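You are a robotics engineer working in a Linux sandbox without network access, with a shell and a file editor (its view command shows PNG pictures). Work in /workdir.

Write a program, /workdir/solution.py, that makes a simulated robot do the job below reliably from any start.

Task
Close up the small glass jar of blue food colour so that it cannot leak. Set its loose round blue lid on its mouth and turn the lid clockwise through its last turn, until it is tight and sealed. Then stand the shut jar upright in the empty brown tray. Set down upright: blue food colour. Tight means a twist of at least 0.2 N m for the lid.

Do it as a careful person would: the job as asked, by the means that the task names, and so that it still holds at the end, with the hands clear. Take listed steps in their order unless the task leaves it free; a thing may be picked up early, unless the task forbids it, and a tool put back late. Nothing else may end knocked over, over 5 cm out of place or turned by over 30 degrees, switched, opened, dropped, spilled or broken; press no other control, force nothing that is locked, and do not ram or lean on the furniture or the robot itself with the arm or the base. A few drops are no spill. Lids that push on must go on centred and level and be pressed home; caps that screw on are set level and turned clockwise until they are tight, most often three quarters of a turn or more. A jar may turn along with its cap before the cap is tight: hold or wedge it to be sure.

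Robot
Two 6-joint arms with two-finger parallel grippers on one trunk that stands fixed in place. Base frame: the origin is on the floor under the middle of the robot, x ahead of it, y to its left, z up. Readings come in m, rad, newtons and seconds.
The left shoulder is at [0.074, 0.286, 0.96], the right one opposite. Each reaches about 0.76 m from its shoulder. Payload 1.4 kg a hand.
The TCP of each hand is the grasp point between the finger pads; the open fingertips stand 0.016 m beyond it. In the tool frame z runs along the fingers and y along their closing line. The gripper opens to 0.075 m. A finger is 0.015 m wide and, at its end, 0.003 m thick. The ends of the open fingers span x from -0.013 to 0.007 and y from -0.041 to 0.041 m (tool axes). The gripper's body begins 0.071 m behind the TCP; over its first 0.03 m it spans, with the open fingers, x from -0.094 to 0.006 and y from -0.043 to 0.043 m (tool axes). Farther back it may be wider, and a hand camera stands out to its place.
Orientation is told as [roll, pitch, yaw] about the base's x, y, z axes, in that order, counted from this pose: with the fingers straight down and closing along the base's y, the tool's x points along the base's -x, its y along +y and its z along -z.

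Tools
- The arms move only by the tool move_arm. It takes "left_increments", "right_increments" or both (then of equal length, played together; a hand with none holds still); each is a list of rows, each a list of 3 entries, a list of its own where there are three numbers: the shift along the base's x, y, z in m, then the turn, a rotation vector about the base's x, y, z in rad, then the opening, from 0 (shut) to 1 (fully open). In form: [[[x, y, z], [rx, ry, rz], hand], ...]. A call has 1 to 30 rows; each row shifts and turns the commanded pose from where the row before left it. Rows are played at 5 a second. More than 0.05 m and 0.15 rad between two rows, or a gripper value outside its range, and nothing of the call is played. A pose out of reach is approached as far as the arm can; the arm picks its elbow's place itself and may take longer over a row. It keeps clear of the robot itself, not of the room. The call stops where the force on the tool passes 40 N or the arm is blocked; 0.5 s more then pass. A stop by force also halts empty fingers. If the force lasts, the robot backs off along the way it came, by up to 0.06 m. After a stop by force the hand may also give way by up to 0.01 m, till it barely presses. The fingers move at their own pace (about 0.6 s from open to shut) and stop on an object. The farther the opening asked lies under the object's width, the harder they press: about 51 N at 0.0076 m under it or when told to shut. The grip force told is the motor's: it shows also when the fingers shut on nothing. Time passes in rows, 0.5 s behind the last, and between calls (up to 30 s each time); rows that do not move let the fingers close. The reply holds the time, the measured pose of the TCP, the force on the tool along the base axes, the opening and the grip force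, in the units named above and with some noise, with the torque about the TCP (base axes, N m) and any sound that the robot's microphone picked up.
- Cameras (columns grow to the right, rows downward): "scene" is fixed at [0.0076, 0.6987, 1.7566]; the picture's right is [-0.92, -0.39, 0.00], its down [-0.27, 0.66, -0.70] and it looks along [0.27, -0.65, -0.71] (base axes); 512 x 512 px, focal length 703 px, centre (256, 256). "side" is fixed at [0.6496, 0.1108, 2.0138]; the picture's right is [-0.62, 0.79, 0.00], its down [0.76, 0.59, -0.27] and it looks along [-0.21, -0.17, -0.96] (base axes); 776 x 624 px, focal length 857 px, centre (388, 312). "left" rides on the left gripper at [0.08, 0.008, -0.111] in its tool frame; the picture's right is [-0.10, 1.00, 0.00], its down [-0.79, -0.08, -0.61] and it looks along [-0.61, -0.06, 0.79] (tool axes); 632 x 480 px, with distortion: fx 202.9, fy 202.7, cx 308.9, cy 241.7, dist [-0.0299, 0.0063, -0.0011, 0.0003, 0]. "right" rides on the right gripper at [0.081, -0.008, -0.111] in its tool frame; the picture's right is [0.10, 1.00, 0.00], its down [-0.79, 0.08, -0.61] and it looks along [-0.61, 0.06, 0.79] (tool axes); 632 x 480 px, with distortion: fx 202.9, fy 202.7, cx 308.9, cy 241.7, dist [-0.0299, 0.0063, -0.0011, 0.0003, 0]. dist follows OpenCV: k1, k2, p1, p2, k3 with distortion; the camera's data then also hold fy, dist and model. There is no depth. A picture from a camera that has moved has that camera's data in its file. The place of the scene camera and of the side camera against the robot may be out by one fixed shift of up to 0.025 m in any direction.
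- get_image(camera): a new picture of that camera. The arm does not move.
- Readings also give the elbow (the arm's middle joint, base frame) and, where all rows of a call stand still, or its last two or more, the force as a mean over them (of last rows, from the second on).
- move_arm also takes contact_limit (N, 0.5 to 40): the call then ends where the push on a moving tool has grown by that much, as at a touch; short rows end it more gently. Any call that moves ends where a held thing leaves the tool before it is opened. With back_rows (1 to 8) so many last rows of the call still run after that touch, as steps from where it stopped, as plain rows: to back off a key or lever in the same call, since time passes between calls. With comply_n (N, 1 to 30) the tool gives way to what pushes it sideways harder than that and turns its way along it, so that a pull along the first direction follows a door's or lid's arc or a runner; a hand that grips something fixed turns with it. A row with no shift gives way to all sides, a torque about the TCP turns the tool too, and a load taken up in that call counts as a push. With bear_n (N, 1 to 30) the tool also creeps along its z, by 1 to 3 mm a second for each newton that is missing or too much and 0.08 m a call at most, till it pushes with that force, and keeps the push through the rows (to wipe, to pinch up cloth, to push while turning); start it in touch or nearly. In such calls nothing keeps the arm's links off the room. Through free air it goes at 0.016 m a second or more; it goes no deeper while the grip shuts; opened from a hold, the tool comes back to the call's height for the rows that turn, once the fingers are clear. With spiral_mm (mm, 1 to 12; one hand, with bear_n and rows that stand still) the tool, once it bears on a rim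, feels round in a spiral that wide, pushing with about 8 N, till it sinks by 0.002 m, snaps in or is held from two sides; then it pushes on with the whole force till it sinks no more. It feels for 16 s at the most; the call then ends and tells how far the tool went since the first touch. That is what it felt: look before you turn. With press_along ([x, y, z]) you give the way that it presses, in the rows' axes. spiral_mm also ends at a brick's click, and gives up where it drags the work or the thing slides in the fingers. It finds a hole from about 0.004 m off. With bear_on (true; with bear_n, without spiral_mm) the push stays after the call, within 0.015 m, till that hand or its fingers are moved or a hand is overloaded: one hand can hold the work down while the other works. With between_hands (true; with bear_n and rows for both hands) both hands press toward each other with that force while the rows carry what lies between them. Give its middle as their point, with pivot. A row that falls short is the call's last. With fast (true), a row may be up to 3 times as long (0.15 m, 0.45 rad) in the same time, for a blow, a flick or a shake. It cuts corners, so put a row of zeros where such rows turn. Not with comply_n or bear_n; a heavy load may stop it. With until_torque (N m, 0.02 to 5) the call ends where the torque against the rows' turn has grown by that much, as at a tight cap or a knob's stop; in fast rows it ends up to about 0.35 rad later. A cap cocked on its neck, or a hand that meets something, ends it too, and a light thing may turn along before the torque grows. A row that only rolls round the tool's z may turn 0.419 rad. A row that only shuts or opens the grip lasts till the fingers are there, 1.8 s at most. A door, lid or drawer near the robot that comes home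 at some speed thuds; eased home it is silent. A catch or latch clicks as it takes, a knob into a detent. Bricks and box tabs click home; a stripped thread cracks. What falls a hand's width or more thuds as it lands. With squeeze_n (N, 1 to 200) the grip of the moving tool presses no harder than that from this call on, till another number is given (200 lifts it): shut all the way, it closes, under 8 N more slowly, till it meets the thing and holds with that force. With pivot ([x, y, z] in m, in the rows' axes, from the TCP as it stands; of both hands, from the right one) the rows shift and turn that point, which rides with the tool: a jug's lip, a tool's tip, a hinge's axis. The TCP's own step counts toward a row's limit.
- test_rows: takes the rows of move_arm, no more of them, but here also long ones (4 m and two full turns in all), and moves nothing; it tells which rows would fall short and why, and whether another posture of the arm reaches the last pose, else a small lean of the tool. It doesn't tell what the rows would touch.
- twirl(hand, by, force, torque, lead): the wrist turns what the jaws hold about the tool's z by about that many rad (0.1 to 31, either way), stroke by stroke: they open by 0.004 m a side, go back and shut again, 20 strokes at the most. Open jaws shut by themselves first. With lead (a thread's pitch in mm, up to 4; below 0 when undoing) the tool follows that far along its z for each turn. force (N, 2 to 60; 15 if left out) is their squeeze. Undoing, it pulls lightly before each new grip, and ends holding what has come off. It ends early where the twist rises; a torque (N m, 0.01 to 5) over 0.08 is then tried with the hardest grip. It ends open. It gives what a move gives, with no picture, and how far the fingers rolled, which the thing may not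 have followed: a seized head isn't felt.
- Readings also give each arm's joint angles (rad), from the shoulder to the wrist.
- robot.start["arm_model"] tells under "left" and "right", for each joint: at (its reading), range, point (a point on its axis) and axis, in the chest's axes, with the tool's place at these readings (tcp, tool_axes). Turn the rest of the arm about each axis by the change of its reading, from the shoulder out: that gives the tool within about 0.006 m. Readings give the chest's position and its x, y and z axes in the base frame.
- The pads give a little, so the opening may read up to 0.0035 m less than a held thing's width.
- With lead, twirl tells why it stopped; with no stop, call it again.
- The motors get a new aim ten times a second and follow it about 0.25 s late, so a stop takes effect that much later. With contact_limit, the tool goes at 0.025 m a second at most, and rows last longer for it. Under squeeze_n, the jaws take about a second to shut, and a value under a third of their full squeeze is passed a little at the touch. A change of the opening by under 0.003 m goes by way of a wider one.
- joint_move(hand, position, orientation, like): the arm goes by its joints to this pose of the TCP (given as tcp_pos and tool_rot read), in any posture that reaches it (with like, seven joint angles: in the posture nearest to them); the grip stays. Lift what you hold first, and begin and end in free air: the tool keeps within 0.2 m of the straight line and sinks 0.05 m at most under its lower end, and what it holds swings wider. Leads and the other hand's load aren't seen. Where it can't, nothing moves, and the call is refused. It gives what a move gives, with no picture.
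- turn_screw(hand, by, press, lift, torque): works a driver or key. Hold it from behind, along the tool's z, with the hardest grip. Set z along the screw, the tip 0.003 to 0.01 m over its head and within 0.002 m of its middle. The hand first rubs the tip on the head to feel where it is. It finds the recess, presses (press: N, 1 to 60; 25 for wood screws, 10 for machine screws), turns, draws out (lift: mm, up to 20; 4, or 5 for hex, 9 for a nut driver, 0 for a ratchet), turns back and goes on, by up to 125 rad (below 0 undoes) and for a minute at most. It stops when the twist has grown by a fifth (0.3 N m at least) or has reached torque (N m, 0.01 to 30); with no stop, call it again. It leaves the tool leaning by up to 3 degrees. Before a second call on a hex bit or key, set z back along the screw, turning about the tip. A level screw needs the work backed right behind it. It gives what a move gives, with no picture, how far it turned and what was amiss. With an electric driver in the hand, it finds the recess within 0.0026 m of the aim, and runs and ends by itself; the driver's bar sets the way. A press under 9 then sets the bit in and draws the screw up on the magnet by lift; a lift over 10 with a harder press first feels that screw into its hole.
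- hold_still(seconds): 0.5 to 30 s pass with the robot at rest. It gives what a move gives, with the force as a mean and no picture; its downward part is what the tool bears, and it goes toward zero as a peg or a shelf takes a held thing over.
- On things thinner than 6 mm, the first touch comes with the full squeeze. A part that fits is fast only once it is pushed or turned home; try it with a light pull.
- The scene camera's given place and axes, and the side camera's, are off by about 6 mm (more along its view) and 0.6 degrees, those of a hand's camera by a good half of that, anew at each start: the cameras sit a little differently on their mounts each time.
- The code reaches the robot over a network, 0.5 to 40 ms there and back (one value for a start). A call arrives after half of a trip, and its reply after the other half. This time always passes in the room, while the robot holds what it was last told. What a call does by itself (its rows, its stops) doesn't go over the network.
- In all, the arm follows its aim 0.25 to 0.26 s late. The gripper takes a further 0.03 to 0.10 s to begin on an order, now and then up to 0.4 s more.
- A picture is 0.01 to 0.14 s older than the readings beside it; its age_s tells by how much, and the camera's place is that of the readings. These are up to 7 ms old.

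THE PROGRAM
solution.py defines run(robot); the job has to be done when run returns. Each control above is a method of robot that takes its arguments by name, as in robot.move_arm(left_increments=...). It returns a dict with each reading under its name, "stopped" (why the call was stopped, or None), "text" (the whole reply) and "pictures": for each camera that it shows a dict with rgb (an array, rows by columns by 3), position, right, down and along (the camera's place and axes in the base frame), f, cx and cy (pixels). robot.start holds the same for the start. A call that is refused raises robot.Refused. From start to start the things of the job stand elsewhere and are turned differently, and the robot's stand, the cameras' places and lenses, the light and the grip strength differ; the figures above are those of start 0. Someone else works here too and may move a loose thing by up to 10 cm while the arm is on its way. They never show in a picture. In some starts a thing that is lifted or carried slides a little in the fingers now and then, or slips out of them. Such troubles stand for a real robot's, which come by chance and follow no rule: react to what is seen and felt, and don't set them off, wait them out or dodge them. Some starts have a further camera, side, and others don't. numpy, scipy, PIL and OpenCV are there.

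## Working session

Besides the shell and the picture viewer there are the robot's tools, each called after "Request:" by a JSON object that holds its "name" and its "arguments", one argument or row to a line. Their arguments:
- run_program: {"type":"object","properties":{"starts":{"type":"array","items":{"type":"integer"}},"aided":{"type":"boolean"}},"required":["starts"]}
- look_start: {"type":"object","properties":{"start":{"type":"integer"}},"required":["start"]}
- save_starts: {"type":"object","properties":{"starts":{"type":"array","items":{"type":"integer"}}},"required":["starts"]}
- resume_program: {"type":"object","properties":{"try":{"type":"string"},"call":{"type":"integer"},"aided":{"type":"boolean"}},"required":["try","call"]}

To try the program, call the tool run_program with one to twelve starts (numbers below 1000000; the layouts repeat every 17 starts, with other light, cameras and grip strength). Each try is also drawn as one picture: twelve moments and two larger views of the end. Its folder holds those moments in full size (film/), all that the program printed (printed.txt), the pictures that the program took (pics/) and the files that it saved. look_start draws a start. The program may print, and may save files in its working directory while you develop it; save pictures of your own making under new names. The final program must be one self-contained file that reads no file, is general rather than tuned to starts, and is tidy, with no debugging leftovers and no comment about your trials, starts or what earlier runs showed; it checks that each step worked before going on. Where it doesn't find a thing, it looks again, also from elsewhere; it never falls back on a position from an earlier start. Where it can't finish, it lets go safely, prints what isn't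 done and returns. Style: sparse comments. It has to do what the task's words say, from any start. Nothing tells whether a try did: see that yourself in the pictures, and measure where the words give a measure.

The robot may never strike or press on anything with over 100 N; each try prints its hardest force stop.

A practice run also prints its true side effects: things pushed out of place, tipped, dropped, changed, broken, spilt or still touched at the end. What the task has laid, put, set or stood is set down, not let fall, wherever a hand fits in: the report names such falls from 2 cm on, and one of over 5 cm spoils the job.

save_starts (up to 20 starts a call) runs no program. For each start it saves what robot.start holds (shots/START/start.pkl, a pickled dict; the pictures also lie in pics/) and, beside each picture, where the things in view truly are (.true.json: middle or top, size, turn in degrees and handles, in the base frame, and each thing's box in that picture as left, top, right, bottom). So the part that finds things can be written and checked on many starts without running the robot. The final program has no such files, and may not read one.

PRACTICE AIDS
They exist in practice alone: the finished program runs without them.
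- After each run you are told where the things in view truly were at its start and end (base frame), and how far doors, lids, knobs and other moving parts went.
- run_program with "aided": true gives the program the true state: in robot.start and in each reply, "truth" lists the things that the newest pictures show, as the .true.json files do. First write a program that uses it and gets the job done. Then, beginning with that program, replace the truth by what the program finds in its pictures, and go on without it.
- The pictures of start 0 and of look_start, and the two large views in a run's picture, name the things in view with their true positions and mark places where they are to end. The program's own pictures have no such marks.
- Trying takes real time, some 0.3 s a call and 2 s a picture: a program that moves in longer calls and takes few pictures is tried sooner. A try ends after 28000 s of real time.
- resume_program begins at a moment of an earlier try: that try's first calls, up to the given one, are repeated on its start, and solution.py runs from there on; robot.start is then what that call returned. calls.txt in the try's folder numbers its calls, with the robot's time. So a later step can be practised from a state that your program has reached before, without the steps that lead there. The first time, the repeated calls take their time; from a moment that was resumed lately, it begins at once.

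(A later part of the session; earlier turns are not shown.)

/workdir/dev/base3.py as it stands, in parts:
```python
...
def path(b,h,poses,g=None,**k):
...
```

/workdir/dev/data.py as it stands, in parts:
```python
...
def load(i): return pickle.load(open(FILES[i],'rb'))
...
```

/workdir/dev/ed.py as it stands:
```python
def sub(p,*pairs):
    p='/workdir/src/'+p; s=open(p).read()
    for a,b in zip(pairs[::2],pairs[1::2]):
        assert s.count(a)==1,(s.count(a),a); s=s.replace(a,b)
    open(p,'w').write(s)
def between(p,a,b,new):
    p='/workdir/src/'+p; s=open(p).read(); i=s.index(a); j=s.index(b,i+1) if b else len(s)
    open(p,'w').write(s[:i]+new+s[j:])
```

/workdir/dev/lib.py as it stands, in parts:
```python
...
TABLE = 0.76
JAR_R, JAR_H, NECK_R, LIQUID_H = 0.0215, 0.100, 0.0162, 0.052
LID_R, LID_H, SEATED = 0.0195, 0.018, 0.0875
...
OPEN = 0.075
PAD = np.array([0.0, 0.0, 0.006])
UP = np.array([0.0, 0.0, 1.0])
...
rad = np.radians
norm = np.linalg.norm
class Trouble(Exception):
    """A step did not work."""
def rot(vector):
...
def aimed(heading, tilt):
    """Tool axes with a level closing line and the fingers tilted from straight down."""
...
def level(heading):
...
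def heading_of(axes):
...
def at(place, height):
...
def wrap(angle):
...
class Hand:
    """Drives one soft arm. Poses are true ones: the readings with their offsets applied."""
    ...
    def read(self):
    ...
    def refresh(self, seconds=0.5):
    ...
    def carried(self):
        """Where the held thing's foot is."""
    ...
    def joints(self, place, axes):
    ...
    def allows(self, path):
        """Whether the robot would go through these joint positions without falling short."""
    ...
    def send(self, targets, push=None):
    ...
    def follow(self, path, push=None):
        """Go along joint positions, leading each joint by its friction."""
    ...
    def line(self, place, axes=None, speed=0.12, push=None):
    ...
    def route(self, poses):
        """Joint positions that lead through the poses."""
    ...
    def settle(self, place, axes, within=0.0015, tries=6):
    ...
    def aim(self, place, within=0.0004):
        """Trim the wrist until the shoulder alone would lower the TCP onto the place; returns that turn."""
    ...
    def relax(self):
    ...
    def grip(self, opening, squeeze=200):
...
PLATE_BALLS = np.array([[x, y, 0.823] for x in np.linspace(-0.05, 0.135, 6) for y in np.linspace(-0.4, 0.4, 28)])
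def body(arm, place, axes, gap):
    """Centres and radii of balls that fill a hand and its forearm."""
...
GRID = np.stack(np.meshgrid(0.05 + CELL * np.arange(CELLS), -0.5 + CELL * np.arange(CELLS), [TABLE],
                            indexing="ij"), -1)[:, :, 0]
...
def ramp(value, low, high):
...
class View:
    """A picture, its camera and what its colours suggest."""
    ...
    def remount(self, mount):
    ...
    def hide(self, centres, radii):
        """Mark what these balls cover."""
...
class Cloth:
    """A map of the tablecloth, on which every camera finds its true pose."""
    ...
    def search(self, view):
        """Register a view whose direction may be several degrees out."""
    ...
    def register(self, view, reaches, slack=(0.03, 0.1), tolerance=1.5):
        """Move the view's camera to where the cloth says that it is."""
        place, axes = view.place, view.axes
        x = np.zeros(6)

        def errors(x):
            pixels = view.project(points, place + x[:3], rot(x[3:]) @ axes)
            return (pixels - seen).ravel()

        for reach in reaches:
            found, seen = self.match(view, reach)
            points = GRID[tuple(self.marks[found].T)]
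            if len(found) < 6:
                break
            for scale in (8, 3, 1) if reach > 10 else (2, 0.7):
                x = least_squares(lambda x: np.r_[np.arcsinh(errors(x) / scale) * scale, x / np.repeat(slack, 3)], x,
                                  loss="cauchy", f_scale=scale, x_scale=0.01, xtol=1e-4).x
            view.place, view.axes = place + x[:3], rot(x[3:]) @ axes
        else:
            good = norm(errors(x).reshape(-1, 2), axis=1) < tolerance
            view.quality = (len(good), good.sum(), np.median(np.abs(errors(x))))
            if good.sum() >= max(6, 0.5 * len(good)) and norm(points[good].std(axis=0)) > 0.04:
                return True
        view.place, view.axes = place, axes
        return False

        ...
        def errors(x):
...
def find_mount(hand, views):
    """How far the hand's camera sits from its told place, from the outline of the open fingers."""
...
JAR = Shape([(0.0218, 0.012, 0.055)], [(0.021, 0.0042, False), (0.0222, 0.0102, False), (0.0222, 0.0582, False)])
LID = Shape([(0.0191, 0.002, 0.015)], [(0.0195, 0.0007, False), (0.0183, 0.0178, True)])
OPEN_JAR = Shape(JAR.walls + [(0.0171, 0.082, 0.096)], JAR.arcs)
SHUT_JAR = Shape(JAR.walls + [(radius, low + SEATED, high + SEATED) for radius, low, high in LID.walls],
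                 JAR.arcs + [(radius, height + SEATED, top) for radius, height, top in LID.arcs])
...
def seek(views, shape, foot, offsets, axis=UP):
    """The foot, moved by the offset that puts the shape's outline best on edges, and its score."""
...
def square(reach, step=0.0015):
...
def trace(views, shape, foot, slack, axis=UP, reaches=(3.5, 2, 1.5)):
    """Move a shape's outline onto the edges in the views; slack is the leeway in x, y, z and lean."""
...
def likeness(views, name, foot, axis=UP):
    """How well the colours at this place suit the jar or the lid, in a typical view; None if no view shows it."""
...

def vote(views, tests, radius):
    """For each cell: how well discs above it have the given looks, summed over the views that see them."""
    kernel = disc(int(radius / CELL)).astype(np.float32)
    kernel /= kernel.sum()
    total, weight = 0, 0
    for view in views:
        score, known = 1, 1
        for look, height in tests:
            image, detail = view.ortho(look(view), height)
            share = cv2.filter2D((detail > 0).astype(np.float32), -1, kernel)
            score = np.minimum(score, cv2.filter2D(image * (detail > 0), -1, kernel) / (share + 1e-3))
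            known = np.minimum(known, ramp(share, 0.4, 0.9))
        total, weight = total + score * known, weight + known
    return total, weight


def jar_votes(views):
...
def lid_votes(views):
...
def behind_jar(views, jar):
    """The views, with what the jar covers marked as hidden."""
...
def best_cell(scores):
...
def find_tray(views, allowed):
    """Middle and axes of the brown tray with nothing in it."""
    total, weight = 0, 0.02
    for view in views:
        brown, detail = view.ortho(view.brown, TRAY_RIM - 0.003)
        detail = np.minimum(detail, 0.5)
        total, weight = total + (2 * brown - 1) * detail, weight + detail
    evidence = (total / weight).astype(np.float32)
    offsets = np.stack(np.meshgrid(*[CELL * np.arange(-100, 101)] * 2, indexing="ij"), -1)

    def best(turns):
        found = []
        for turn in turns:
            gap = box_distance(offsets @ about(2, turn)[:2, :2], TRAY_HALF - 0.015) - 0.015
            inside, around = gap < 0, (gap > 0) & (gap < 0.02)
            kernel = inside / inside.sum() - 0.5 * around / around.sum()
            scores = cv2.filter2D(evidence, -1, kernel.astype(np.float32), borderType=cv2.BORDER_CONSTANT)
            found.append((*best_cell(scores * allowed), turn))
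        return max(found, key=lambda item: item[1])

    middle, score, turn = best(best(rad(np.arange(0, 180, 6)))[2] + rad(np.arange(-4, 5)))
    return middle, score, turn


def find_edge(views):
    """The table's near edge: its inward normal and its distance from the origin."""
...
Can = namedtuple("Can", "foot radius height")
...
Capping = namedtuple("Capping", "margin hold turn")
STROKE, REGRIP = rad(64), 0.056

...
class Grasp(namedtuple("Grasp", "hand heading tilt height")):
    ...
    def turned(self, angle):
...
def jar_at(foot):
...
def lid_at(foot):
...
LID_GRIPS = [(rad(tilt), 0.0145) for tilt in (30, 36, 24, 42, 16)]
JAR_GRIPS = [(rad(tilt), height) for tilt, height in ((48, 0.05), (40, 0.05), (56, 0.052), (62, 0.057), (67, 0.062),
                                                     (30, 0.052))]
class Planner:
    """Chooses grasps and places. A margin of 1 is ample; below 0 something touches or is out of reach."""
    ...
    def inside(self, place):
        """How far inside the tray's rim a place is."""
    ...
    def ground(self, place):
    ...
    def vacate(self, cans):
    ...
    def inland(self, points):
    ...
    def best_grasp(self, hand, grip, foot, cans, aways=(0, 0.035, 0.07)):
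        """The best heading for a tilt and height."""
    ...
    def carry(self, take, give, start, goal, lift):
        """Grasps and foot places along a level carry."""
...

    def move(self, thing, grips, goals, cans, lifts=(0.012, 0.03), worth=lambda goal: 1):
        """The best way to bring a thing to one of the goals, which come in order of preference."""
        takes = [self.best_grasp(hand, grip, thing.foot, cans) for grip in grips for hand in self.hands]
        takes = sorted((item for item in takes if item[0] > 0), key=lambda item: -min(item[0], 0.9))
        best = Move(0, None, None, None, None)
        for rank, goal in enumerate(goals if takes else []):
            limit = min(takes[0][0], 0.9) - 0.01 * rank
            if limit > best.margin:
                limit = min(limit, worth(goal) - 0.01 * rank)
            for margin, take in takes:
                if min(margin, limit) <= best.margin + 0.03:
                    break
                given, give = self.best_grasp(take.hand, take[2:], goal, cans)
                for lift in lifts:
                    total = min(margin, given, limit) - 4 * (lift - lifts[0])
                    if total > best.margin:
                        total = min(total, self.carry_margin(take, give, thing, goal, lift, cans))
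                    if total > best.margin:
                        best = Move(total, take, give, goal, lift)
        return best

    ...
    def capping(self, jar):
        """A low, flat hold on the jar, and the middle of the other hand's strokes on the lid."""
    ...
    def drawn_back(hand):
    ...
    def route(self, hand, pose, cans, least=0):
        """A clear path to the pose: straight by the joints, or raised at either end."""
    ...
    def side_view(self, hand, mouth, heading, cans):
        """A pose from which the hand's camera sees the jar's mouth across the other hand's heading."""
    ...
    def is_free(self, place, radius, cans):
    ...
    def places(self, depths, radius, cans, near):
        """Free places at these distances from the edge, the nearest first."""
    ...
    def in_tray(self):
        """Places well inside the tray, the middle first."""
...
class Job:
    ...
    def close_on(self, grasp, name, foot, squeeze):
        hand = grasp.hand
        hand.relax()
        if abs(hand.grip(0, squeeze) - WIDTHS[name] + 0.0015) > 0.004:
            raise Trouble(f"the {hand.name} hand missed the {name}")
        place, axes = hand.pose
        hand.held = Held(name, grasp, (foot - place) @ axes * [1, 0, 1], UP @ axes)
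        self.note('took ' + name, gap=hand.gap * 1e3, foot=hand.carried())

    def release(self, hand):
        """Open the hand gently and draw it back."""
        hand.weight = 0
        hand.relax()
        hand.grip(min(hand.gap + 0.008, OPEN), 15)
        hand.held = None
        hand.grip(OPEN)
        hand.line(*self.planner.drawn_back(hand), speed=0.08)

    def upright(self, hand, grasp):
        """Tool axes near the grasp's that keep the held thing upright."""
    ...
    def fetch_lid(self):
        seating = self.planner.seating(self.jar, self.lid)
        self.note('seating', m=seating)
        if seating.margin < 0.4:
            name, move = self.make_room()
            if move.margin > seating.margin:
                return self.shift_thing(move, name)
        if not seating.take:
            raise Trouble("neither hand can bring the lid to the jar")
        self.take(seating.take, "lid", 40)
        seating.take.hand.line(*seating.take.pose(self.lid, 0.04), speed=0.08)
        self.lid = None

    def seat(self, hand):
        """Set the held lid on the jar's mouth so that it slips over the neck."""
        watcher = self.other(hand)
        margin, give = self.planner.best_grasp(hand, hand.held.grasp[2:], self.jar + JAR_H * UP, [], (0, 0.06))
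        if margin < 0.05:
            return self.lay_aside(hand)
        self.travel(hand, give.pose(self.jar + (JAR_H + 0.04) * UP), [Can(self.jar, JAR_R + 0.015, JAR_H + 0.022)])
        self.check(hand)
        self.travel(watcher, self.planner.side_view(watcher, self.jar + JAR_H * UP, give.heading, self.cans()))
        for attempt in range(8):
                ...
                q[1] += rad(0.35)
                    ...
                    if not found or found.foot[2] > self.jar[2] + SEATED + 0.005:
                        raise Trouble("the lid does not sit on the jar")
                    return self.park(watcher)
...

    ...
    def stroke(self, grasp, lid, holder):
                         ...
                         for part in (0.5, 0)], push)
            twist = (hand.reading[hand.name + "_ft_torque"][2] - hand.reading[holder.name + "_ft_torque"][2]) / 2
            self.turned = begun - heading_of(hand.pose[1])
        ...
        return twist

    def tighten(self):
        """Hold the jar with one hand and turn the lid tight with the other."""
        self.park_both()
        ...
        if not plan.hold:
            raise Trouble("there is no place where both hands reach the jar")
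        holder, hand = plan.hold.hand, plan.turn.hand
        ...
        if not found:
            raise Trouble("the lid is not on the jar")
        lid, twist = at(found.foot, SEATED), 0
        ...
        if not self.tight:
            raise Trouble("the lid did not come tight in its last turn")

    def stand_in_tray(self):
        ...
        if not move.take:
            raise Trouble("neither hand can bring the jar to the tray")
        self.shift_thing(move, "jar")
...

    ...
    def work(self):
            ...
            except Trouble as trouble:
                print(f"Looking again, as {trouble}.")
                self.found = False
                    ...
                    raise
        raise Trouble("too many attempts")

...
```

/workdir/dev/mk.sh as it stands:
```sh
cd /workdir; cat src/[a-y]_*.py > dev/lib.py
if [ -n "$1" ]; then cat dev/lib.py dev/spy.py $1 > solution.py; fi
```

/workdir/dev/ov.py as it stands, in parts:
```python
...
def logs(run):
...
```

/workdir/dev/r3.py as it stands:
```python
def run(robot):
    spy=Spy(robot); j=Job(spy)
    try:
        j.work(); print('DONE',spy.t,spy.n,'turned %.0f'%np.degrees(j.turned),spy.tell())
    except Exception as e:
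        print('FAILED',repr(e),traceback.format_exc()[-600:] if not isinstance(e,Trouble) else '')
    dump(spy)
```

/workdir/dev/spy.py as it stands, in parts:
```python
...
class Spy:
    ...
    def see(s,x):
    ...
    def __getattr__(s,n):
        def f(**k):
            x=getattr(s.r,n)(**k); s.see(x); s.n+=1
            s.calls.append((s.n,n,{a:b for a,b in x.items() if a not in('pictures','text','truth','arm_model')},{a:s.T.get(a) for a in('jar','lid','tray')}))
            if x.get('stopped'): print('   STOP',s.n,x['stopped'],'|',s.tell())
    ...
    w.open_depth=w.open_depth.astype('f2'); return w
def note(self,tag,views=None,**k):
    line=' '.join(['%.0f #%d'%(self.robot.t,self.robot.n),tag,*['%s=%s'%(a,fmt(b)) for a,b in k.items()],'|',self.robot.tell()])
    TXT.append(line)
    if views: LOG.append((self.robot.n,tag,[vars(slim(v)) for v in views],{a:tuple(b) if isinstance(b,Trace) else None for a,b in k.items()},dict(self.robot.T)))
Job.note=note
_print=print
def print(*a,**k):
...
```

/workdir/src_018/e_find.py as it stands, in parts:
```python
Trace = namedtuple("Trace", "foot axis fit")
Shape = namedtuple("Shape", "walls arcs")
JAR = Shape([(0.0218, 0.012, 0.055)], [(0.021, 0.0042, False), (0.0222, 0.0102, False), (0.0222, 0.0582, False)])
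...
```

```bash
cd /workdir; rm src/g_job.py; cat > src/g_scene.py <<'E'
Held = namedtuple("Held", "name grasp foot axis")
WIDTHS = {"jar": 2 * JAR_R, "lid": 2 * LID_R}
LOOKOUTS = (0.43, 0.15, 1.0, -28, 18), (0.52, 0.025, 0.97, -47, 31)


class Scene:
    """What is known of the things, and the looks and free moves that keep it true."""

    def __init__(self, robot):
        self.robot = robot
        reading = dict(robot.start)
        self.hands = [Hand(robot, "right", reading), Hand(robot, "left", reading)]
        self.fixed = {}
        self.cloth = self.planner = None
        self.jar = self.lid = None
        self.found = self.capped = self.tight = False
        self.turned = 0.0

    def other(self, hand):
        return self.hands[hand is self.hands[0]]

    def cans(self):
        cans = [] if self.jar is None else [jar_at(self.jar)]
        return cans + ([] if self.lid is None else [lid_at(self.lid)])

    def shape(self, name):
        return LID if name == "lid" else SHUT_JAR if self.capped else OPEN_JAR

    def travel(self, hand, pose, cans=None):
        rise = 0 if self.found else TABLE + 0.16 - hand.pose[0][2]
        hand.follow(self.planner.route(hand, pose, self.cans() if cans is None else cans, rise))

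    @staticmethod
    def mirrored(hand, x, y, z, heading, tilt):
        side = np.sign(hand.arm.base[1])
        return np.array([x, y * side, z]), aimed(rad(heading * side), rad(tilt))

    def park_pose(self, hand):
        return self.mirrored(hand, 0.33, 0.33, 1.0, -35, 8)

    def park(self, hand):
        if norm(hand.pose[0] - self.park_pose(hand)[0]) > 0.03:
            self.travel(hand, self.park_pose(hand))

    def park_both(self):
        upper, lower = sorted(self.hands, key=lambda hand: -hand.pose[0][2])
        try:
            self.park(upper)
        except Trouble:
            self.park(lower)
            self.park(upper)
        self.park(lower)

    def masked(self, view):
        for hand in self.hands:
            view.hide(*body(hand.arm, *hand.pose, hand.gap))
        view.hide(PLATE_BALLS, np.full(len(PLATE_BALLS), 0.037))
        return view

    def picture(self, camera):
        return self.robot.get_image(camera=camera)["pictures"][camera]

    def look(self, hand, register=True):
        """A picture from the hand, which also corrects where the hand is thought to be."""
        hand.refresh()
        view = self.masked(View(self.picture(hand.name), hand))
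        if register and (self.cloth.register(view, (8, 4), (0.0015, 0.006)) or self.cloth.search(view)):
            self.adopt(view)
        return view

    @staticmethod
    def adopt(view):
        offsets = view.offsets(view.place, view.axes)
        view.hand.shift, view.hand.twist = offsets[:3], rot(offsets[3:])

    def overview(self):
        views = []
        for camera, pose in self.fixed.items():
            view = View(self.picture(camera))
            if pose:
                view.place, view.axes = pose
            self.masked(view)
            if pose or self.cloth.search(view):
                self.fixed[camera] = view.place, view.axes
                views.append(view)
        return views

    def survey(self):
        """Map the cloth and calibrate all cameras on it."""
        start = self.robot.start["pictures"]
        fixed = {name: [self.masked(View(start[name]))] for name in start if name not in ("left", "right")}
        shots = {hand: [self.masked(View(start[hand.name], hand))] for hand in self.hands}
        for hand in self.hands:
            hand.follow(hand.route([self.park_pose(hand)]))
        for name in fixed:
            fixed[name].append(self.masked(View(self.picture(name))))
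        for hand in self.hands:
            shots[hand].append(self.look(hand, register=False))
            for lookout in LOOKOUTS:
                hand.follow(hand.route([self.mirrored(hand, *lookout)]))
                shots[hand].append(self.look(hand, register=False))
            hand.follow(hand.route([self.park_pose(hand)]))
            hand.mount = find_mount(hand, shots[hand])
            for view in shots[hand]:
                view.remount(hand.mount)
        fixed = {name: max(views[::-1], key=View.coverage) for name, views in fixed.items()}
        self.cloth = Cloth(list(fixed.values()) + [view for views in shots.values() for view in views[1:]])
        self.fixed = {name: (view.place, view.axes) if view in self.cloth.views else None for name, view in fixed.items()}
        for view in self.cloth.views:
            if view.hand:
                self.adopt(view)
        self.planner = Planner(self.hands, find_edge(self.cloth.views), self.cloth.bare)
        return self.cloth.views

    def scan(self, hand):
        """Pictures of the table from above its middle."""
        self.park_both()
        views = []
        for lookout in LOOKOUTS:
            self.travel(hand, self.mirrored(hand, *lookout))
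            views.append(self.look(hand))
        self.park(hand)
        return views

    def workspace(self):
        near = [norm((GRID - hand.arm.base)[..., :2], axis=-1) < 0.85 for hand in self.hands]
        return (self.planner.inland(GRID) > 0) & np.any(near, axis=0)

    def lid_on_jar(self, views):
        """The lid's outline at the jar's mouth, or None if it isn't there."""
        offsets = np.vstack([square(0.009) + rise * UP for rise in np.arange(-0.004, 0.016, 0.002)])
        found = trace(views, LID, seek(views, LID, self.jar + SEATED * UP, offsets)[0], [0.003, 0.003, 0.004, 0.1])
        self.note('lid_on', t=found, like=likeness(views, "lid", found.foot), views=views[:3])
        return found if found.fit + 0.5 * np.clip(likeness(views, "lid", found.foot) or 0, -1, 0.5) > 0.8 else None

    def pick_out(self, views, name, shape, votes, allowed):
        """The place of the jar or the lid among those with most votes; None if none is convincing."""
        scores, found = votes[0] / (votes[1] + 0.6) * allowed, [(0, None)]
        for _ in range(5):
            guess, score = best_cell(scores)
            scores[norm(GRID - guess, axis=-1) < 0.02] = 0
            if score > 0.15:
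                worth, foot = examine(views, name, shape, self.planner.ground(guess), 0.009)
                self.note('find ' + name, foot=foot, worth=worth, score=float(score))
                found.append(((worth + 0.5 * score) * (worth > 0), foot))
        return max(found, key=lambda item: item[0])[1]

    def identify(self, views):
        """Find the things anew in these views. Says whether all were found."""
        allowed = self.workspace()
        tray = find_tray(views, allowed)
        self.note('tray', middle=tray and tray[0])
        if tray is None:
            return False
        self.planner.tray = tray
        jar = self.pick_out(views, "jar", JAR, jar_votes(views), allowed)
        if jar is None:
            return False
        self.jar, self.lid = jar, None
        if self.turned > rad(90) or any(hand.held for hand in self.hands):
            return True
        on_jar = self.lid_on_jar(views)
        if on_jar:
            self.capped = on_jar.foot[2] < self.jar[2] + SEATED + 0.005
            self.lid = None if self.capped else on_jar.foot
            return True
        views = behind_jar(views, self.jar)
        allowed &= norm(GRID - self.jar, axis=-1) > JAR_R + LID_R - 0.005
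        self.lid = self.pick_out(views, "lid", LID, lid_votes(views), allowed)
        if self.lid is not None:
            self.capped, self.turned = False, 0.0
        return self.lid is not None

    def locate(self):
        """Find the things, looking from elsewhere if need be."""
        views = [self.look(hand) for hand in self.hands] + self.overview()
        for hand in self.hands:
            if self.identify(views):
                return
            views = [view for view in views if view.hand] + self.scan(hand) + self.overview()
        if not self.identify(views):
            raise Trouble("the jar, its lid or the tray is not to be seen")

    def confirm(self, views, name):
        """Whether the jar or the lid is where it was, None if that place is hidden; refines the place."""
        foot = getattr(self, name)
        if name == "lid":
            views = behind_jar(views, self.jar)
        if likeness(views, name, foot) is None:
            return None
        worth, found = max((examine(views, name, self.shape(name), foot, reach) for reach in (0.006, 0.024)),
                           key=lambda item: item[0])
        self.note('confirm ' + name, foot=found, worth=worth, n=len(views), views=views if len(views) == 1 or worth <= 0 else None)
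        if worth <= 0 or norm(found - foot) > 0.012:
            return False
        setattr(self, name, found)
        return True

    def check(self, hand, wide=True):
        """Make sure that the jar, and the lid if it lies on the table, have stayed in their places."""
        views = [self.look(hand)] + (self.overview() if wide else [])
        for name in ["jar"] + ["lid"] * (self.lid is not None and self.lid[2] < self.jar[2] + LIQUID_H):
            there = self.confirm(views, name)
            if not there and len(views) == 1:
                views += self.overview()
                there = self.confirm(views, name)
            if there is False:
                raise Trouble(f"the {name} is not where it was")
        return views

    def check_tray(self, views):
        tray = find_tray(views, norm(GRID - self.planner.tray[0], axis=-1) < 0.15)
        self.note('tray', middle=tray and tray[0])
        if tray and (norm(tray[0] - self.planner.tray[0]) > 0.015 or abs(np.sin(tray[1] - self.planner.tray[1])) > 0.12):
            self.planner.tray = tray
            raise Trouble("the tray is not where it was")

    @staticmethod
    def grips(hand, name):
        return abs(hand.gap - WIDTHS[name] + 0.0015) < 0.004

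    def sight(self, hand, views):
        """Measure how the held thing lies in the fingers."""
        held, (place, axes) = hand.held, hand.pose
        shape, pads = self.shape(held.name), place + axes @ PAD
        reach = 0.03 if held.name == "jar" else 0.009
        offsets = square(reach)[:, [0, 2, 1]] @ axes.T
        guesses = []
        for lean in rad([0, 7, -7, 14, -14, 24, -24]):
            turn = rot(lean * axes[:, 1])
            foot, score = seek(views, shape, pads + turn @ (hand.carried() - pads), offsets, turn @ axes @ held.axis)
            guesses.append((score - 8 * abs(lean), foot, turn @ axes @ held.axis))
        _, foot, axis = max(guesses, key=lambda guess: guess[0])
        found = trace(views, shape, foot, [0.003, 0.003, 0.003, 0.08], axis)
        self.note('sight', t=found, was=hand.carried(), gap=hand.gap * 1e3, views=views)
        if found.fit > 0.5:
            hand.held = held._replace(foot=(found.foot - place) @ axes, axis=found.axis @ axes)
        if not self.grips(hand, held.name):
            raise Trouble(f"the {held.name} has slipped")

    def note(self, *args, **more):
        pass


E
cat > src/h_job.py <<'E'
NEAR_EDGE, INLAND = (0.052, 0.062), (0.07, 0.11, 0.15, 0.19)
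TIGHT, JAR_WEIGHT = 0.6, 1.4
OVER_RIM = 0.034


class Job(Scene):
    """The steps of the job."""

    def take(self, grasp, name, squeeze):
        hand = grasp.hand
        self.park(self.other(hand))
        hand.grip(OPEN)
        self.travel(hand, self.planner.lookout(hand, getattr(self, name), grasp.heading, self.cans()))
        self.check(hand)
        self.travel(hand, grasp.pose(getattr(self, name), 0.06))
        self.check(hand, wide=False)
        foot = getattr(self, name)
        hand.line(*grasp.pose(foot, 0.012), speed=0.08)
        hand.line(*grasp.pose(foot), speed=0.03)
        hand.settle(*grasp.pose(foot))
        self.close_on(grasp, name, foot, squeeze)

    def close_on(self, grasp, name, foot, squeeze):
        hand = grasp.hand
        hand.relax()
        hand.grip(0, squeeze)
        if not self.grips(hand, name):
            raise Trouble(f"the {hand.name} hand missed the {name}")
        place, axes = hand.pose
        hand.held = Held(name, grasp, (foot - place) @ axes * [1, 0, 1], UP @ axes)
        self.note('took ' + name, gap=hand.gap * 1e3, foot=hand.carried())

    def release(self, hand):
        """Open the hand gently and draw it back."""
        hand.weight = 0
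        hand.relax()
        hand.grip(min(hand.gap + 0.008, OPEN), 15)
        hand.held = None
        hand.grip(OPEN)
        hand.line(*self.planner.drawn_back(hand), speed=0.08)

    @staticmethod
    def holding(grasp, foot):
        """The pose near the grasp's in which the held thing is upright with its foot at this place."""
        held, axes = grasp.hand.held, aimed(grasp.heading, grasp.tilt)
        lean = np.cross(axes @ held.axis, UP)
        axes = rot(lean * ramp(norm(lean), rad(3), rad(7))) @ axes
        return foot - axes @ held.foot, axes

    def hover(self, grasp, foot, within=0.003):
        grasp.hand.line(*self.holding(grasp, foot), speed=0.04)
        grasp.hand.settle(*self.holding(grasp, foot), within, 4)

    def set_down(self, grasp, goal):
        hand = grasp.hand
        self.hover(grasp, goal + 0.01 * UP)
        touched = hand.lower(0.03)
        self.note('down', foot=hand.carried(), goal=goal, ok=touched)
        setattr(self, hand.held.name, self.planner.ground(hand.carried()))
        self.release(hand)

    def watch_load(self, grasp, foot):
        """Look at the carried thing, and bring it back to its height."""
        hand = grasp.hand
        view = self.look(hand)
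        self.sight(hand, [view])
        if (PAD - hand.held.foot) @ hand.held.axis > grasp.height + 0.014 or (hand.pose[1] @ hand.held.axis)[2] < 0.97:
            raise Trouble(f"the {hand.held.name} has slid in the fingers")
        if abs(hand.carried()[2] - foot[2]) > 0.005:
            self.hover(grasp, foot)
        return view

    def shift_thing(self, move, name):
        """Carry the jar or the lid low over the table to its goal, looking at it on the way."""
        hand = move.take.hand
        self.note('shift ' + name, m=move)
        self.take(move.take, name, 30)
        hand.weight = JAR_WEIGHT * (name == "jar")
        way = list(self.planner.carry(move.take, move.give, getattr(self, name), move.goal, move.lift))
        self.hover(*way[0])
        self.watch_load(*way[0])
        at_rim = [abs(self.planner.inside(foot)) < JAR_R + 0.02 for _, foot in way] + [False]
        leg = []
        for k, (grasp, foot) in enumerate(way):
            leg.append(hand.joints(*self.holding(grasp, foot)))
            last, before_rim = k == len(way) - 1, at_rim[k + 1] and not at_rim[k]
            if last or before_rim or len(leg) > 7 + 4 * at_rim[k]:
                hand.follow(leg)
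                leg = []
                view = self.watch_load(grasp, foot)
                if before_rim or last and self.planner.inside(foot) > 0:
                    self.check_tray([view] + self.overview())
        self.set_down(move.give, move.goal)
        self.check(hand)

    def put_aside(self, hand):
        """Set the held thing down on the nearest place that is level and free."""
        name, foot = hand.held.name, hand.carried()
        cans = [can for can in self.cans() if can.height != (jar_at if name == "jar" else lid_at)(foot).height]
        grasp = hand.held.grasp._replace(heading=heading_of(hand.pose[1]))
        for place in sorted((self.planner.ground(foot + offset) for offset in square(0.2, 0.01)),
                            key=lambda place: norm((place - foot)[:2])):
            if self.planner.inside(place) > JAR_R + 0.012 and name == "jar" or self.planner.is_free(place, JAR_R, cans):
                margin, give = self.planner.margin(hand, grasp.pose(place), OPEN, cans), grasp
                if name == "lid":
                    margin, give = self.planner.best_grasp(hand, grasp[2:], place, cans)
                if margin > 0.2:
                    break
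        else:
            raise Trouble(f"there is no free place for the {name}")
        self.note('aside', place=place)
        if name == "lid":
            self.travel(hand, self.holding(give, place + 0.03 * UP))
            self.sight(hand, [self.look(hand)])
        elif norm((place - foot)[:2]) > 0.005:
            self.hover(give, at(foot, OVER_RIM))
            self.hover(give, at(place, OVER_RIM))
        self.set_down(give, place)

    def make_room(self):
        """The best move of the jar, or else of the lid, to where the lid can be set on."""
        planner, jar, lid = self.planner, self.jar, self.lid
        around_jar, around_lid = [lid_at(lid)], [jar_at(jar)]
        moves = [(planner.move(jar_at(jar), JAR_GRIPS, planner.places(NEAR_EDGE, JAR_R, around_jar, jar), around_jar,
                               lambda goal: min(planner.capping(goal).margin, planner.seating(goal, lid).margin)), "jar")]
        if moves[0][0].margin < 0.3:
            moves.append((planner.move(jar_at(jar), JAR_GRIPS, planner.places(INLAND, JAR_R, around_jar, jar), around_jar,
                                       lambda goal: planner.seating(goal, lid).margin), "jar"))
            moves.append((planner.move(lid_at(lid), LID_GRIPS, planner.places(INLAND, 0.06, around_lid, lid), around_lid,
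                                       lambda goal: planner.seating(jar, goal).margin), "lid"))
        return max(moves, key=lambda item: item[0].margin)

    def fetch_lid(self):
        self.park_both()
        seating = self.planner.seating(self.jar, self.lid)
        self.note('seating', m=seating)
        if seating.margin < 0.4:
            move, name = self.make_room()
            if move.margin > seating.margin:
                return self.shift_thing(move, name)
        if not seating.take:
            raise Trouble("neither hand can bring the lid to the jar")
        self.take(seating.take, "lid", 40)
        seating.take.hand.line(*seating.take.pose(self.lid, 0.04), speed=0.08)
        self.lid = None

    def seat(self, hand):
        """Set the held lid on the jar's mouth so that it slips over the neck."""
        watcher = self.other(hand)
        self.park(watcher)
        margin, give = self.planner.best_grasp(hand, hand.held.grasp[2:], self.jar + JAR_H * UP, [], (0, 0.06))
        if margin < 0.05:
            return self.put_aside(hand)
        self.travel(hand, give.pose(self.jar + JAR_H * UP, 0.045), [Can(self.jar, JAR_R + 0.015, JAR_H + 0.022)])
        self.sight(hand, self.check(hand)[:1])
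        self.travel(watcher, self.planner.side_view(watcher, self.jar + JAR_H * UP, give.heading, self.cans()))
        for attempt in range(9):
            self.hover(give, self.jar + (JAR_H + 0.0075) * UP, 0.002)
            hand.relax()
            views = [self.look(hand), self.look(watcher)]
            if self.confirm(views, "jar") is False:
                raise Trouble("the jar is not where it was")
            self.sight(hand, views)
            if self.slip_on(hand, self.jar + JAR_H * UP + (attempt > 1) * 0.0009 * level(2.4 * attempt)):
                break
        else:
            self.hover(give, self.jar + (JAR_H + 0.02) * UP)
            self.park(watcher)
            return self.put_aside(hand)
        self.release(hand)
        self.capped = True
        found = self.lid_on_jar([self.look(hand), self.look(watcher)])
        if not found or found.foot[2] > self.jar[2] + SEATED + 0.005:
            raise Trouble("the lid does not sit on the jar")

    def slip_on(self, hand, mouth):
        """Lower the lid by the shoulder alone; says whether it went over the neck."""
        turn = hand.aim(mouth - hand.pose[1] @ hand.held.foot)
        q = hand.q
        q[1] += turn + 0.7 * hand.PLAY[1]
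        for _ in range(6):
            hand.send([q])
            self.note('probe', depth=(hand.carried() - mouth) * 1e3)
            if hand.carried()[2] < mouth[2] - 0.0045:
                return True
            q[1] += rad(0.35)
        return False

    @staticmethod
    def sweep(middle, lid):
        """The first and last grasp of the widest stroke that the robot allows."""
        hand = middle.hand
        for first, last in sorted(itertools.product((0.5, 0.3, 0.1, -0.1), (-0.5, -0.3, -0.1, 0.1)),
                                  key=lambda ends: ends[1] - ends[0])[:10]:
            turns = STROKE * np.linspace(first + 0.06, last - 0.06, 14)
            if hand.allows([hand.joints(*middle.turned(turn).pose(lid - 0.003 * UP)) for turn in turns]):
                return middle.turned(first * STROKE), middle.turned(last * STROKE)
        raise Trouble("the hands have no room for each other")

    def stroke(self, first, last, lid, holder):
        """Grip the lid and turn it from one grasp to the other, or until it is tight; returns the last twist."""
        hand, span = first.hand, last.heading - first.heading
        hand.grip(REGRIP)
        hand.follow([hand.joints(*first.turned(turn).pose(lid))
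                     for turn in np.linspace(wrap(heading_of(hand.pose[1]) - first.heading), 0, 10)])
        hand.settle(*first.pose(lid))
        self.close_on(first, "lid", lid, 50)
        push = -(8 if self.turned < rad(100) else 4) * UP * (span < 0)
        hand.follow([hand.joints(*first.pose(lid))] * 2, push)
        begun, angle, twist = self.turned + heading_of(hand.pose[1]), 0.0, 0.3 * (self.turned > rad(230))
        while angle < abs(span) - 0.01 and twist < TIGHT:
            step = min(rad(8 if twist < 0.17 else 4 if twist < 0.4 else 1.5), abs(span) - angle)
            hand.follow([hand.joints(*first.turned(np.sign(span) * (angle + part * step)).pose(lid)) for part in (0.5, 1)], push)
            angle += step
            twist = (hand.reading[hand.name + "_ft_torque"][2] - hand.reading[holder.name + "_ft_torque"][2]) / 2
            self.turned = begun - heading_of(hand.pose[1])
            self.note('turn', turned=np.degrees(self.turned), twist=twist, T=hand.reading[hand.name + "_ft_torque"][2], skip=twist < 0.3 and angle < abs(span) - 0.01)
        hand.relax()
        hand.held = None
        return twist

    def tighten(self):
        """Hold the jar with one hand and turn the lid tight with the other."""
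        self.park_both()
        planner, plan = self.planner, self.planner.capping(self.jar)
        self.note('capping', c=plan)
        if plan.margin < 0.4:
            move = planner.move(jar_at(self.jar), JAR_GRIPS, planner.places(NEAR_EDGE, JAR_R, [], self.jar), [],
                                lambda goal: planner.capping(goal).margin)
            if move.margin > 0 and planner.capping(move.goal).margin > plan.margin + 0.15:
                return self.shift_thing(move, "jar")
        if not plan.hold:
            raise Trouble("there is no place where both hands reach the jar")
        holder, hand = plan.hold.hand, plan.turn.hand
        self.take(plan.hold, "jar", 60)
        self.jar = at(holder.carried(), 0)
        self.travel(hand, plan.turn.pose(self.jar + SEATED * UP, 0.05))
        found = self.lid_on_jar([self.look(hand)]) or self.lid_on_jar([self.look(hand)] + self.overview())
        if not found:
            raise Trouble("the lid is not on the jar")
        lid = at(found.foot, SEATED)
        first, last = self.sweep(plan.turn, lid)
        self.note('sweep', a=first, b=last)
        hand.line(*plan.turn.pose(lid), speed=0.05)
        twist, limit = 0, self.turned + rad(600)
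        while twist < TIGHT and self.turned < limit:
            twist = self.stroke(first, last, lid, holder)
        self.tight = twist >= TIGHT and self.turned > rad(200)
        if twist >= TIGHT and not self.tight:
            for _ in range(int(self.turned / (first.heading - last.heading)) + 2):
                self.stroke(last, first, lid, holder)
            self.turned = 0.0
        self.release(hand)
        self.park(hand)
        self.jar = at(holder.carried(), 0)
        self.release(holder)
        if not self.tight:
            raise Trouble("the lid did not come tight in its last turn")
        self.check(holder)

    def stand_in_tray(self):
        self.park_both()
        move = self.planner.move(jar_at(self.jar), JAR_GRIPS, self.planner.in_tray(), [], lifts=(OVER_RIM,))
        if not move.take:
            raise Trouble("neither hand can bring the jar to the tray")
        self.shift_thing(move, "jar")
        self.park_both()
        self.locate()

    def done(self):
        return self.tight and self.planner.inside(self.jar) > JAR_R + 0.015

    def advance(self):
        carrier = next((hand for hand in self.hands if hand.held), None)
        if carrier:
            self.seat(carrier)
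        elif not self.capped:
            self.fetch_lid()
        elif not self.tight:
            self.tighten()
        else:
            self.stand_in_tray()

    def let_go(self):
        """Bring the hands clear of the jar. Only a lid that is carried freely stays in the hand."""
        for hand in sorted(self.hands, key=lambda hand: -hand.pose[0][2]):
            hand.refresh()
            held = hand.held
            if held and hand.gap < WIDTHS[held.name] - 0.015:
                held = None
            if held and held.name == "jar" and held.grasp.tilt < rad(72):
                self.put_aside(hand)
            elif held and held.name == "lid" and not self.capped:
                hand.line(*self.planner.drawn_back(hand), speed=0.06)
            elif hand.gap < OPEN - 0.004:
                self.release(hand)

    def work(self):
        self.found = self.identify(self.survey())
        if self.found:
            self.planner.vacate(self.cans())
        for _ in range(24):
            try:
                if not self.found:
                    self.let_go()
                    self.locate()
                    self.found = True
                if self.done():
                    return
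                self.advance()
            except Trouble as trouble:
                print(f"Looking again, as {trouble}.")
                self.found = False
                self.troubles += 1
                if self.troubles > 4:
                    raise
        raise Trouble("too many attempts")

    troubles = 0


E
cat > dev/e.py <<'E'
from ed import *
sub('e_find.py','''def vote(views''','''def examine(views, name, shape, foot, reach):
    """The best place of an upright thing within reach, after its worth; above 0 it is convincing."""
    found = trace(views, shape, seek(views, shape, foot, square(reach))[0], [0.003, 0.003, 0, 0])
    colours = likeness(views, name, found.foot) or 0
    return min(found.fit - 0.5, 2 * (colours - 0.2)) if colours < 0.45 else found.fit - 0.5, found.foot


def vote(views''','''    return middle, score, turn
''','''    return (middle, turn) if score > 0.55 else None
''','"""Middle and axes of the brown tray with nothing in it."""','"""Middle and turn of the brown tray with nothing in it; None if there is none."""',
'return min(found.fit - 0.5, 2 * (colours - 0.2)) if colours < 0.45 else found.fit - 0.5, found.foot','return min(found.fit - 0.5, 2 * (colours - 0.2)), found.foot')
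sub('f_plan.py','cans, lifts=(0.012, 0.03), worth=lambda goal: 1)','cans, worth=lambda goal: 1, lifts=(0.012, OVER_RIM))','STROKE, REGRIP = rad(64), 0.056','STROKE, REGRIP, OVER_RIM = rad(64), 0.056, 0.034')
sub('h_job.py','OVER_RIM = 0.034\n','')
sub('d_see.py','''            view.quality = (len(good), good.sum(), np.median(np.abs(errors(x))))
''','')
E
python3 dev/e.py; python3 - <<'E'
s=open('/workdir/dev/spy.py').read()
s=s.replace("def note(self,tag,views=None,**k):\n","def note(self,tag,views=None,skip=False,**k):\n    if skip: return\n").replace("Job.note=note","Scene.note=note")
s=s.replace("x=getattr(s.r,n)(**k); s.see(x); s.n+=1","x=getattr(s.r,n)(**k); s.see(x); s.n+=1\n            if n=='test_rows' and 'would fall short' in ' '.join(x): TXT.append('   TEST %d %s'%(s.n,x['text'][:160]))")
open('/workdir/dev/spy.py','w').write(s)
E
sh dev/mk.sh dev/r3.py; cd dev; python3 -c "import lib"; python3 t8.py; python3 -m pyflakes lib.py
```

```text
0.178 0.045 0.58 r+90/84 l-49/36 | 0.63 r+84/84 l-49/36 | 0.74 r+79/84 l-58/36 | 0.42 r+73/79 l-68/36 | 0.71 r+68/84 l-68/52 | 0.23 r+64/84 l-58/52 | - | -
0.178 0.06 0.77 r+90/84 l-47/36 | 0.83 r+85/84 l-57/36 | 0.84 r+79/84 l-57/28 | 0.86 r+74/84 l-67/36 | 0.70 r+69/84 l-67/52 | 0.21 r+65/84 l-56/52 | - | -
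0.178 0.08 0.46 r+78/79 l-65/36 | 0.39 r+73/79 l-65/28 | 0.35 r+68/79 l-65/28 | 0.37 r+75/79 l-65/36 | 0.69 r+70/84 l-65/52 | 0.19 r+66/84 l-55/52 | - | -
0.178 0.1 - | 0.04 r+73/79 l-52/36 | 0.34 r+68/79 l-62/28 | 0.12 r+64/79 l-63/36 | - | - | - | -
0.228 0.045 0.85 r+90/84 l-53/36 | 0.85 r+85/84 l-53/36 | 0.85 r+80/84 l-63/36 | 0.86 r+75/84 l-63/36 | 0.67 r+71/84 l-63/52 | 0.18 r+66/84 l-53/52 | - | -
0.228 0.06 0.49 r+90/79 l-61/36 | 0.85 r+85/84 l-51/28 | 0.85 r+81/84 l-61/36 | 0.85 r+76/84 l-62/36 | 0.64 r+71/84 l-62/52 | 0.16 r+67/84 l-52/52 | - | -
0.228 0.08 0.38 r+79/79 l-58/28 | 0.35 r+74/79 l-59/28 | 0.27 r+69/79 l-59/28 | 0.30 r+77/79 l-60/36 | 0.60 r+72/84 l-60/52 | 0.14 r+68/84 l-50/52 | - | -
0.228 0.1 - | - | - | - | - | - | - | -
0.278 0.045 0.84 r+91/84 l-46/36 | 0.85 r+86/84 l-57/36 | 0.86 r+81/84 l-58/36 | 0.81 r+77/84 l-58/36 | 0.57 r+73/84 l-59/52 | 0.12 r+69/84 l-49/52 | - | -
0.278 0.06 0.35 r+79/79 l-54/28 | 0.86 r+86/84 l-55/36 | 0.85 r+82/84 l-56/36 | 0.79 r+78/84 l-57/36 | 0.54 r+73/84 l-57/52 | - | - | -
0.278 0.08 0.04 r+67/79 l-52/28 | 0.24 r+74/79 l-53/28 | 0.79 r+70/84 l-54/28 | 0.62 r+66/84 l-55/36 | 0.11 r+62/84 l-55/52 | - | - | -
0.278 0.1 - | - | - | - | - | - | - | -
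python3.13: No module named pyflakes
```

```bash
cd /workdir; cat > dev/e.py <<'E'
from ed import *
sub('h_job.py','''        first, last = self.sweep(plan.turn, lid)
''','''        hand.grip(REGRIP)
        first, last = self.sweep(plan.turn, lid)
''')
E
python3 dev/e.py; sh dev/mk.sh dev/r3.py; cd dev; cat > t10.py <<'E'
from ov import *
import os,time
class S(Scene):
    def __init__(s): pass
G=pickle.load(open('/tmp/gauge.pkl','rb')) if os.path.exists('/tmp/gauge.pkl') else {}
for run in [os.path.basename(r) for p in sys.argv[1:] for r in sorted(glob.glob(f'/workdir/runs/{p}*'))]:
    g=np.r_[G.get(run,[0,0]),0]/1e3; c=0
    for n,tag,V,k,T in logs(run):
        if tag=='lid_on' and c<4:
            c+=1; s=S(); s.jar=at(T['jar']['centre'],0)+g
            s.note=lambda tag,t,like,views:print(run,n,len(V),(t.foot-s.jar)*1e3,'fit %.2f'%t.fit,like and round(like,2),'true',(np.array(T['lid']['centre'])-[0,0,.009]-at(T['jar']['centre'],0))*1e3,end=' ')
            t0=time.time(); print(s.lid_on_jar(V) is not None,'%.1fs'%(time.time()-t0))
E
OMP_NUM_THREADS=1 python3 t10.py 016 017_start0 017_start5 017_start6 017_start1
```

```text
017_start0 22 3 [ 0.8  2.2 79. ] fit 0.73 0.04 true [ 77. -12.   0.] False 0.1s
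017_start0 68 2 [ 0.4  0.3 88.1] fit 0.97 1.0 true [ 0.  0. 88.] True 0.0s
017_start0 87 1 [ 0.3 -0.5 87.4] fit 0.97 1.0 true [ 0. -1. 89.] True 0.0s
017_start0 128 3 [-0.7  0.6 88.8] fit 0.97 1.0 true [ 0.  0. 89.] True 0.0s
017_start5 22 3 [-0.6  1.2 86.3] fit 0.75 0.58 true [  96. -212.    0.] True 0.1s
017_start5 96 3 [ 3.9 -7.7 81.6] fit 0.60 -0.07 true [  37. -208.    0.] False 0.1s
017_start5 123 3 [ 1.7 -0.4 84.1] fit 0.62 -0.21 true [  37. -208.    0.] False 0.1s
017_start5 150 3 [ 1.9 -0.  83. ] fit 0.68 -0.07 true [  37. -208.    0.] False 0.1s
017_start6 22 3 [ 0.1  0.3 78.8] fit 0.73 0.0 true [ 126. -100.    0.] False 0.1s
017_start6 68 2 [-0.2  0.1 88. ] fit 0.99 1.0 true [ 0.  0. 88.] True 0.0s
017_start6 128 1 [ 0.8 -0.  86.8] fit 0.95 1.0 true [ 1. -2. 89.] True 0.0s
017_start6 180 3 [-1.1 -0.6 87.4] fit 0.92 1.0 true [ 0.  0. 88.] True 0.0s
017_start1 22 3 [ 0.3  0.8 78. ] fit 0.72 0.59 true [ 157. -142.    0.] True 0.1s
017_start1 39 3 [-1.  -3.2 81.4] fit 0.53 -0.11 true [ 157. -142.    0.] False 0.1s
017_start1 109 3 [-0.2  0.6 88.4] fit 0.96 1.0 true [ 0.  0. 88.] True 0.1s
017_start1 128 3 [ 0.3  0.5 88.5] fit 1.00 1.0 true [ 0.  0. 88.] True 0.0s
```

```bash
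cd /workdir; cat > dev/e.py <<'E'
from ed import *
between('g_scene.py','    def lid_on_jar(','    def locate(','''    def lid_on_jar(self, views):
        """The worth and the place of a lid at the jar's mouth."""
        offsets = np.vstack([square(0.009) + rise * UP for rise in np.arange(-0.002, 0.016, 0.002)])
        found = trace(views, LID, seek(views, LID, self.jar + SEATED * UP, offsets)[0], [0.003, 0.003, 0.004, 0.1])
        self.note('lid_on', t=found, like=likeness(views, "lid", found.foot), views=views[:3])
        return rate(views, "lid", found)

    def pick_out(self, views, name, shape, votes, allowed):
        """The most convincing place of the jar or the lid among those with most votes."""
        scores, finds = votes[0] / (votes[1] + 0.6) * allowed, [(0, Find(0, None))]
        for _ in range(5):
            guess, score = best_cell(scores)
            scores[norm(GRID - guess, axis=-1) < 0.02] = 0
            if score > 0.15:
                find = examine(views, name, shape, self.planner.ground(guess), 0.009)
                self.note('find ' + name, foot=find.foot, worth=find.worth, score=float(score))
                finds.append(((find.worth + 0.5 * score) * (find.worth > 0), find))
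        return max(finds, key=lambda item: item[0])[1]

    def identify(self, views):
        """Find the things anew in these views. Says whether all were found."""
        allowed = self.workspace()
        tray = find_tray(views, allowed)
        self.note('tray', middle=tray and tray[0])
        if tray is None:
            return False
        self.planner.tray = tray
        jar = self.pick_out(views, "jar", JAR, jar_votes(views), allowed)
        if jar.worth <= 0:
            return False
        self.jar, self.lid = jar.foot, None
        if self.turned > rad(90) or any(hand.held for hand in self.hands):
            return True
        on_jar = self.lid_on_jar(views)
        views = behind_jar(views, self.jar)
        allowed &= norm(GRID - self.jar, axis=-1) > JAR_R + LID_R - 0.005
        loose = self.pick_out(views, "lid", LID, lid_votes(views), allowed)
        if on_jar.worth > max(loose.worth + 0.15 * (not self.capped), 0.15 if self.capped else 0.33):
            self.capped = on_jar.foot[2] < self.jar[2] + SEATED + 0.005
            self.lid = None if self.capped else on_jar.foot
        elif loose.worth > 0.1:
            self.lid, self.capped, self.turned = loose.foot, False, 0.0
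        else:
            return False
        return True

''')
sub('g_scene.py','''        worth, found = max((examine(views, name, self.shape(name), foot, reach) for reach in (0.006, 0.024)),
                           key=lambda item: item[0])
''','''        worth, found = max((examine(views, name, self.shape(name), foot, reach) for reach in (0.006, 0.024)),
                           key=lambda find: find.worth)
''')
between('e_find.py','def examine(','def vote(','''def rate(views, name, traced):
    """A find whose worth is above 0 where both outline and colours convince."""
    return Find(min(traced.fit - 0.5, 2 * ((likeness(views, name, traced.foot) or 0) - 0.2)), traced.foot)


def examine(views, name, shape, foot, reach):
    """The best place within reach for a thing that stands upright."""
    return rate(views, name, trace(views, shape, seek(views, shape, foot, square(reach))[0], [0.003, 0.003, 0, 0]))


''')
sub('e_find.py','Shape = namedtuple(','Find = namedtuple("Find", "worth foot")\nShape = namedtuple(')
sub('h_job.py','if not found or found.foot[2] >','if found.worth < 0.15 or found.foot[2] >',
'''        found = self.lid_on_jar([self.look(hand)]) or self.lid_on_jar([self.look(hand)] + self.overview())
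        if not found:
            raise Trouble("the lid is not on the jar")
''','''        views = [self.look(hand)]
        found = self.lid_on_jar(views)
        if found.worth < 0.15:
            found = self.lid_on_jar(views + self.overview())
        if found.worth < 0.15:
            raise Trouble("the lid is not on the jar")
''')
E
python3 dev/e.py; sh dev/mk.sh dev/r3.py; python3 -c "import solution"
```

```text
(no output)
```

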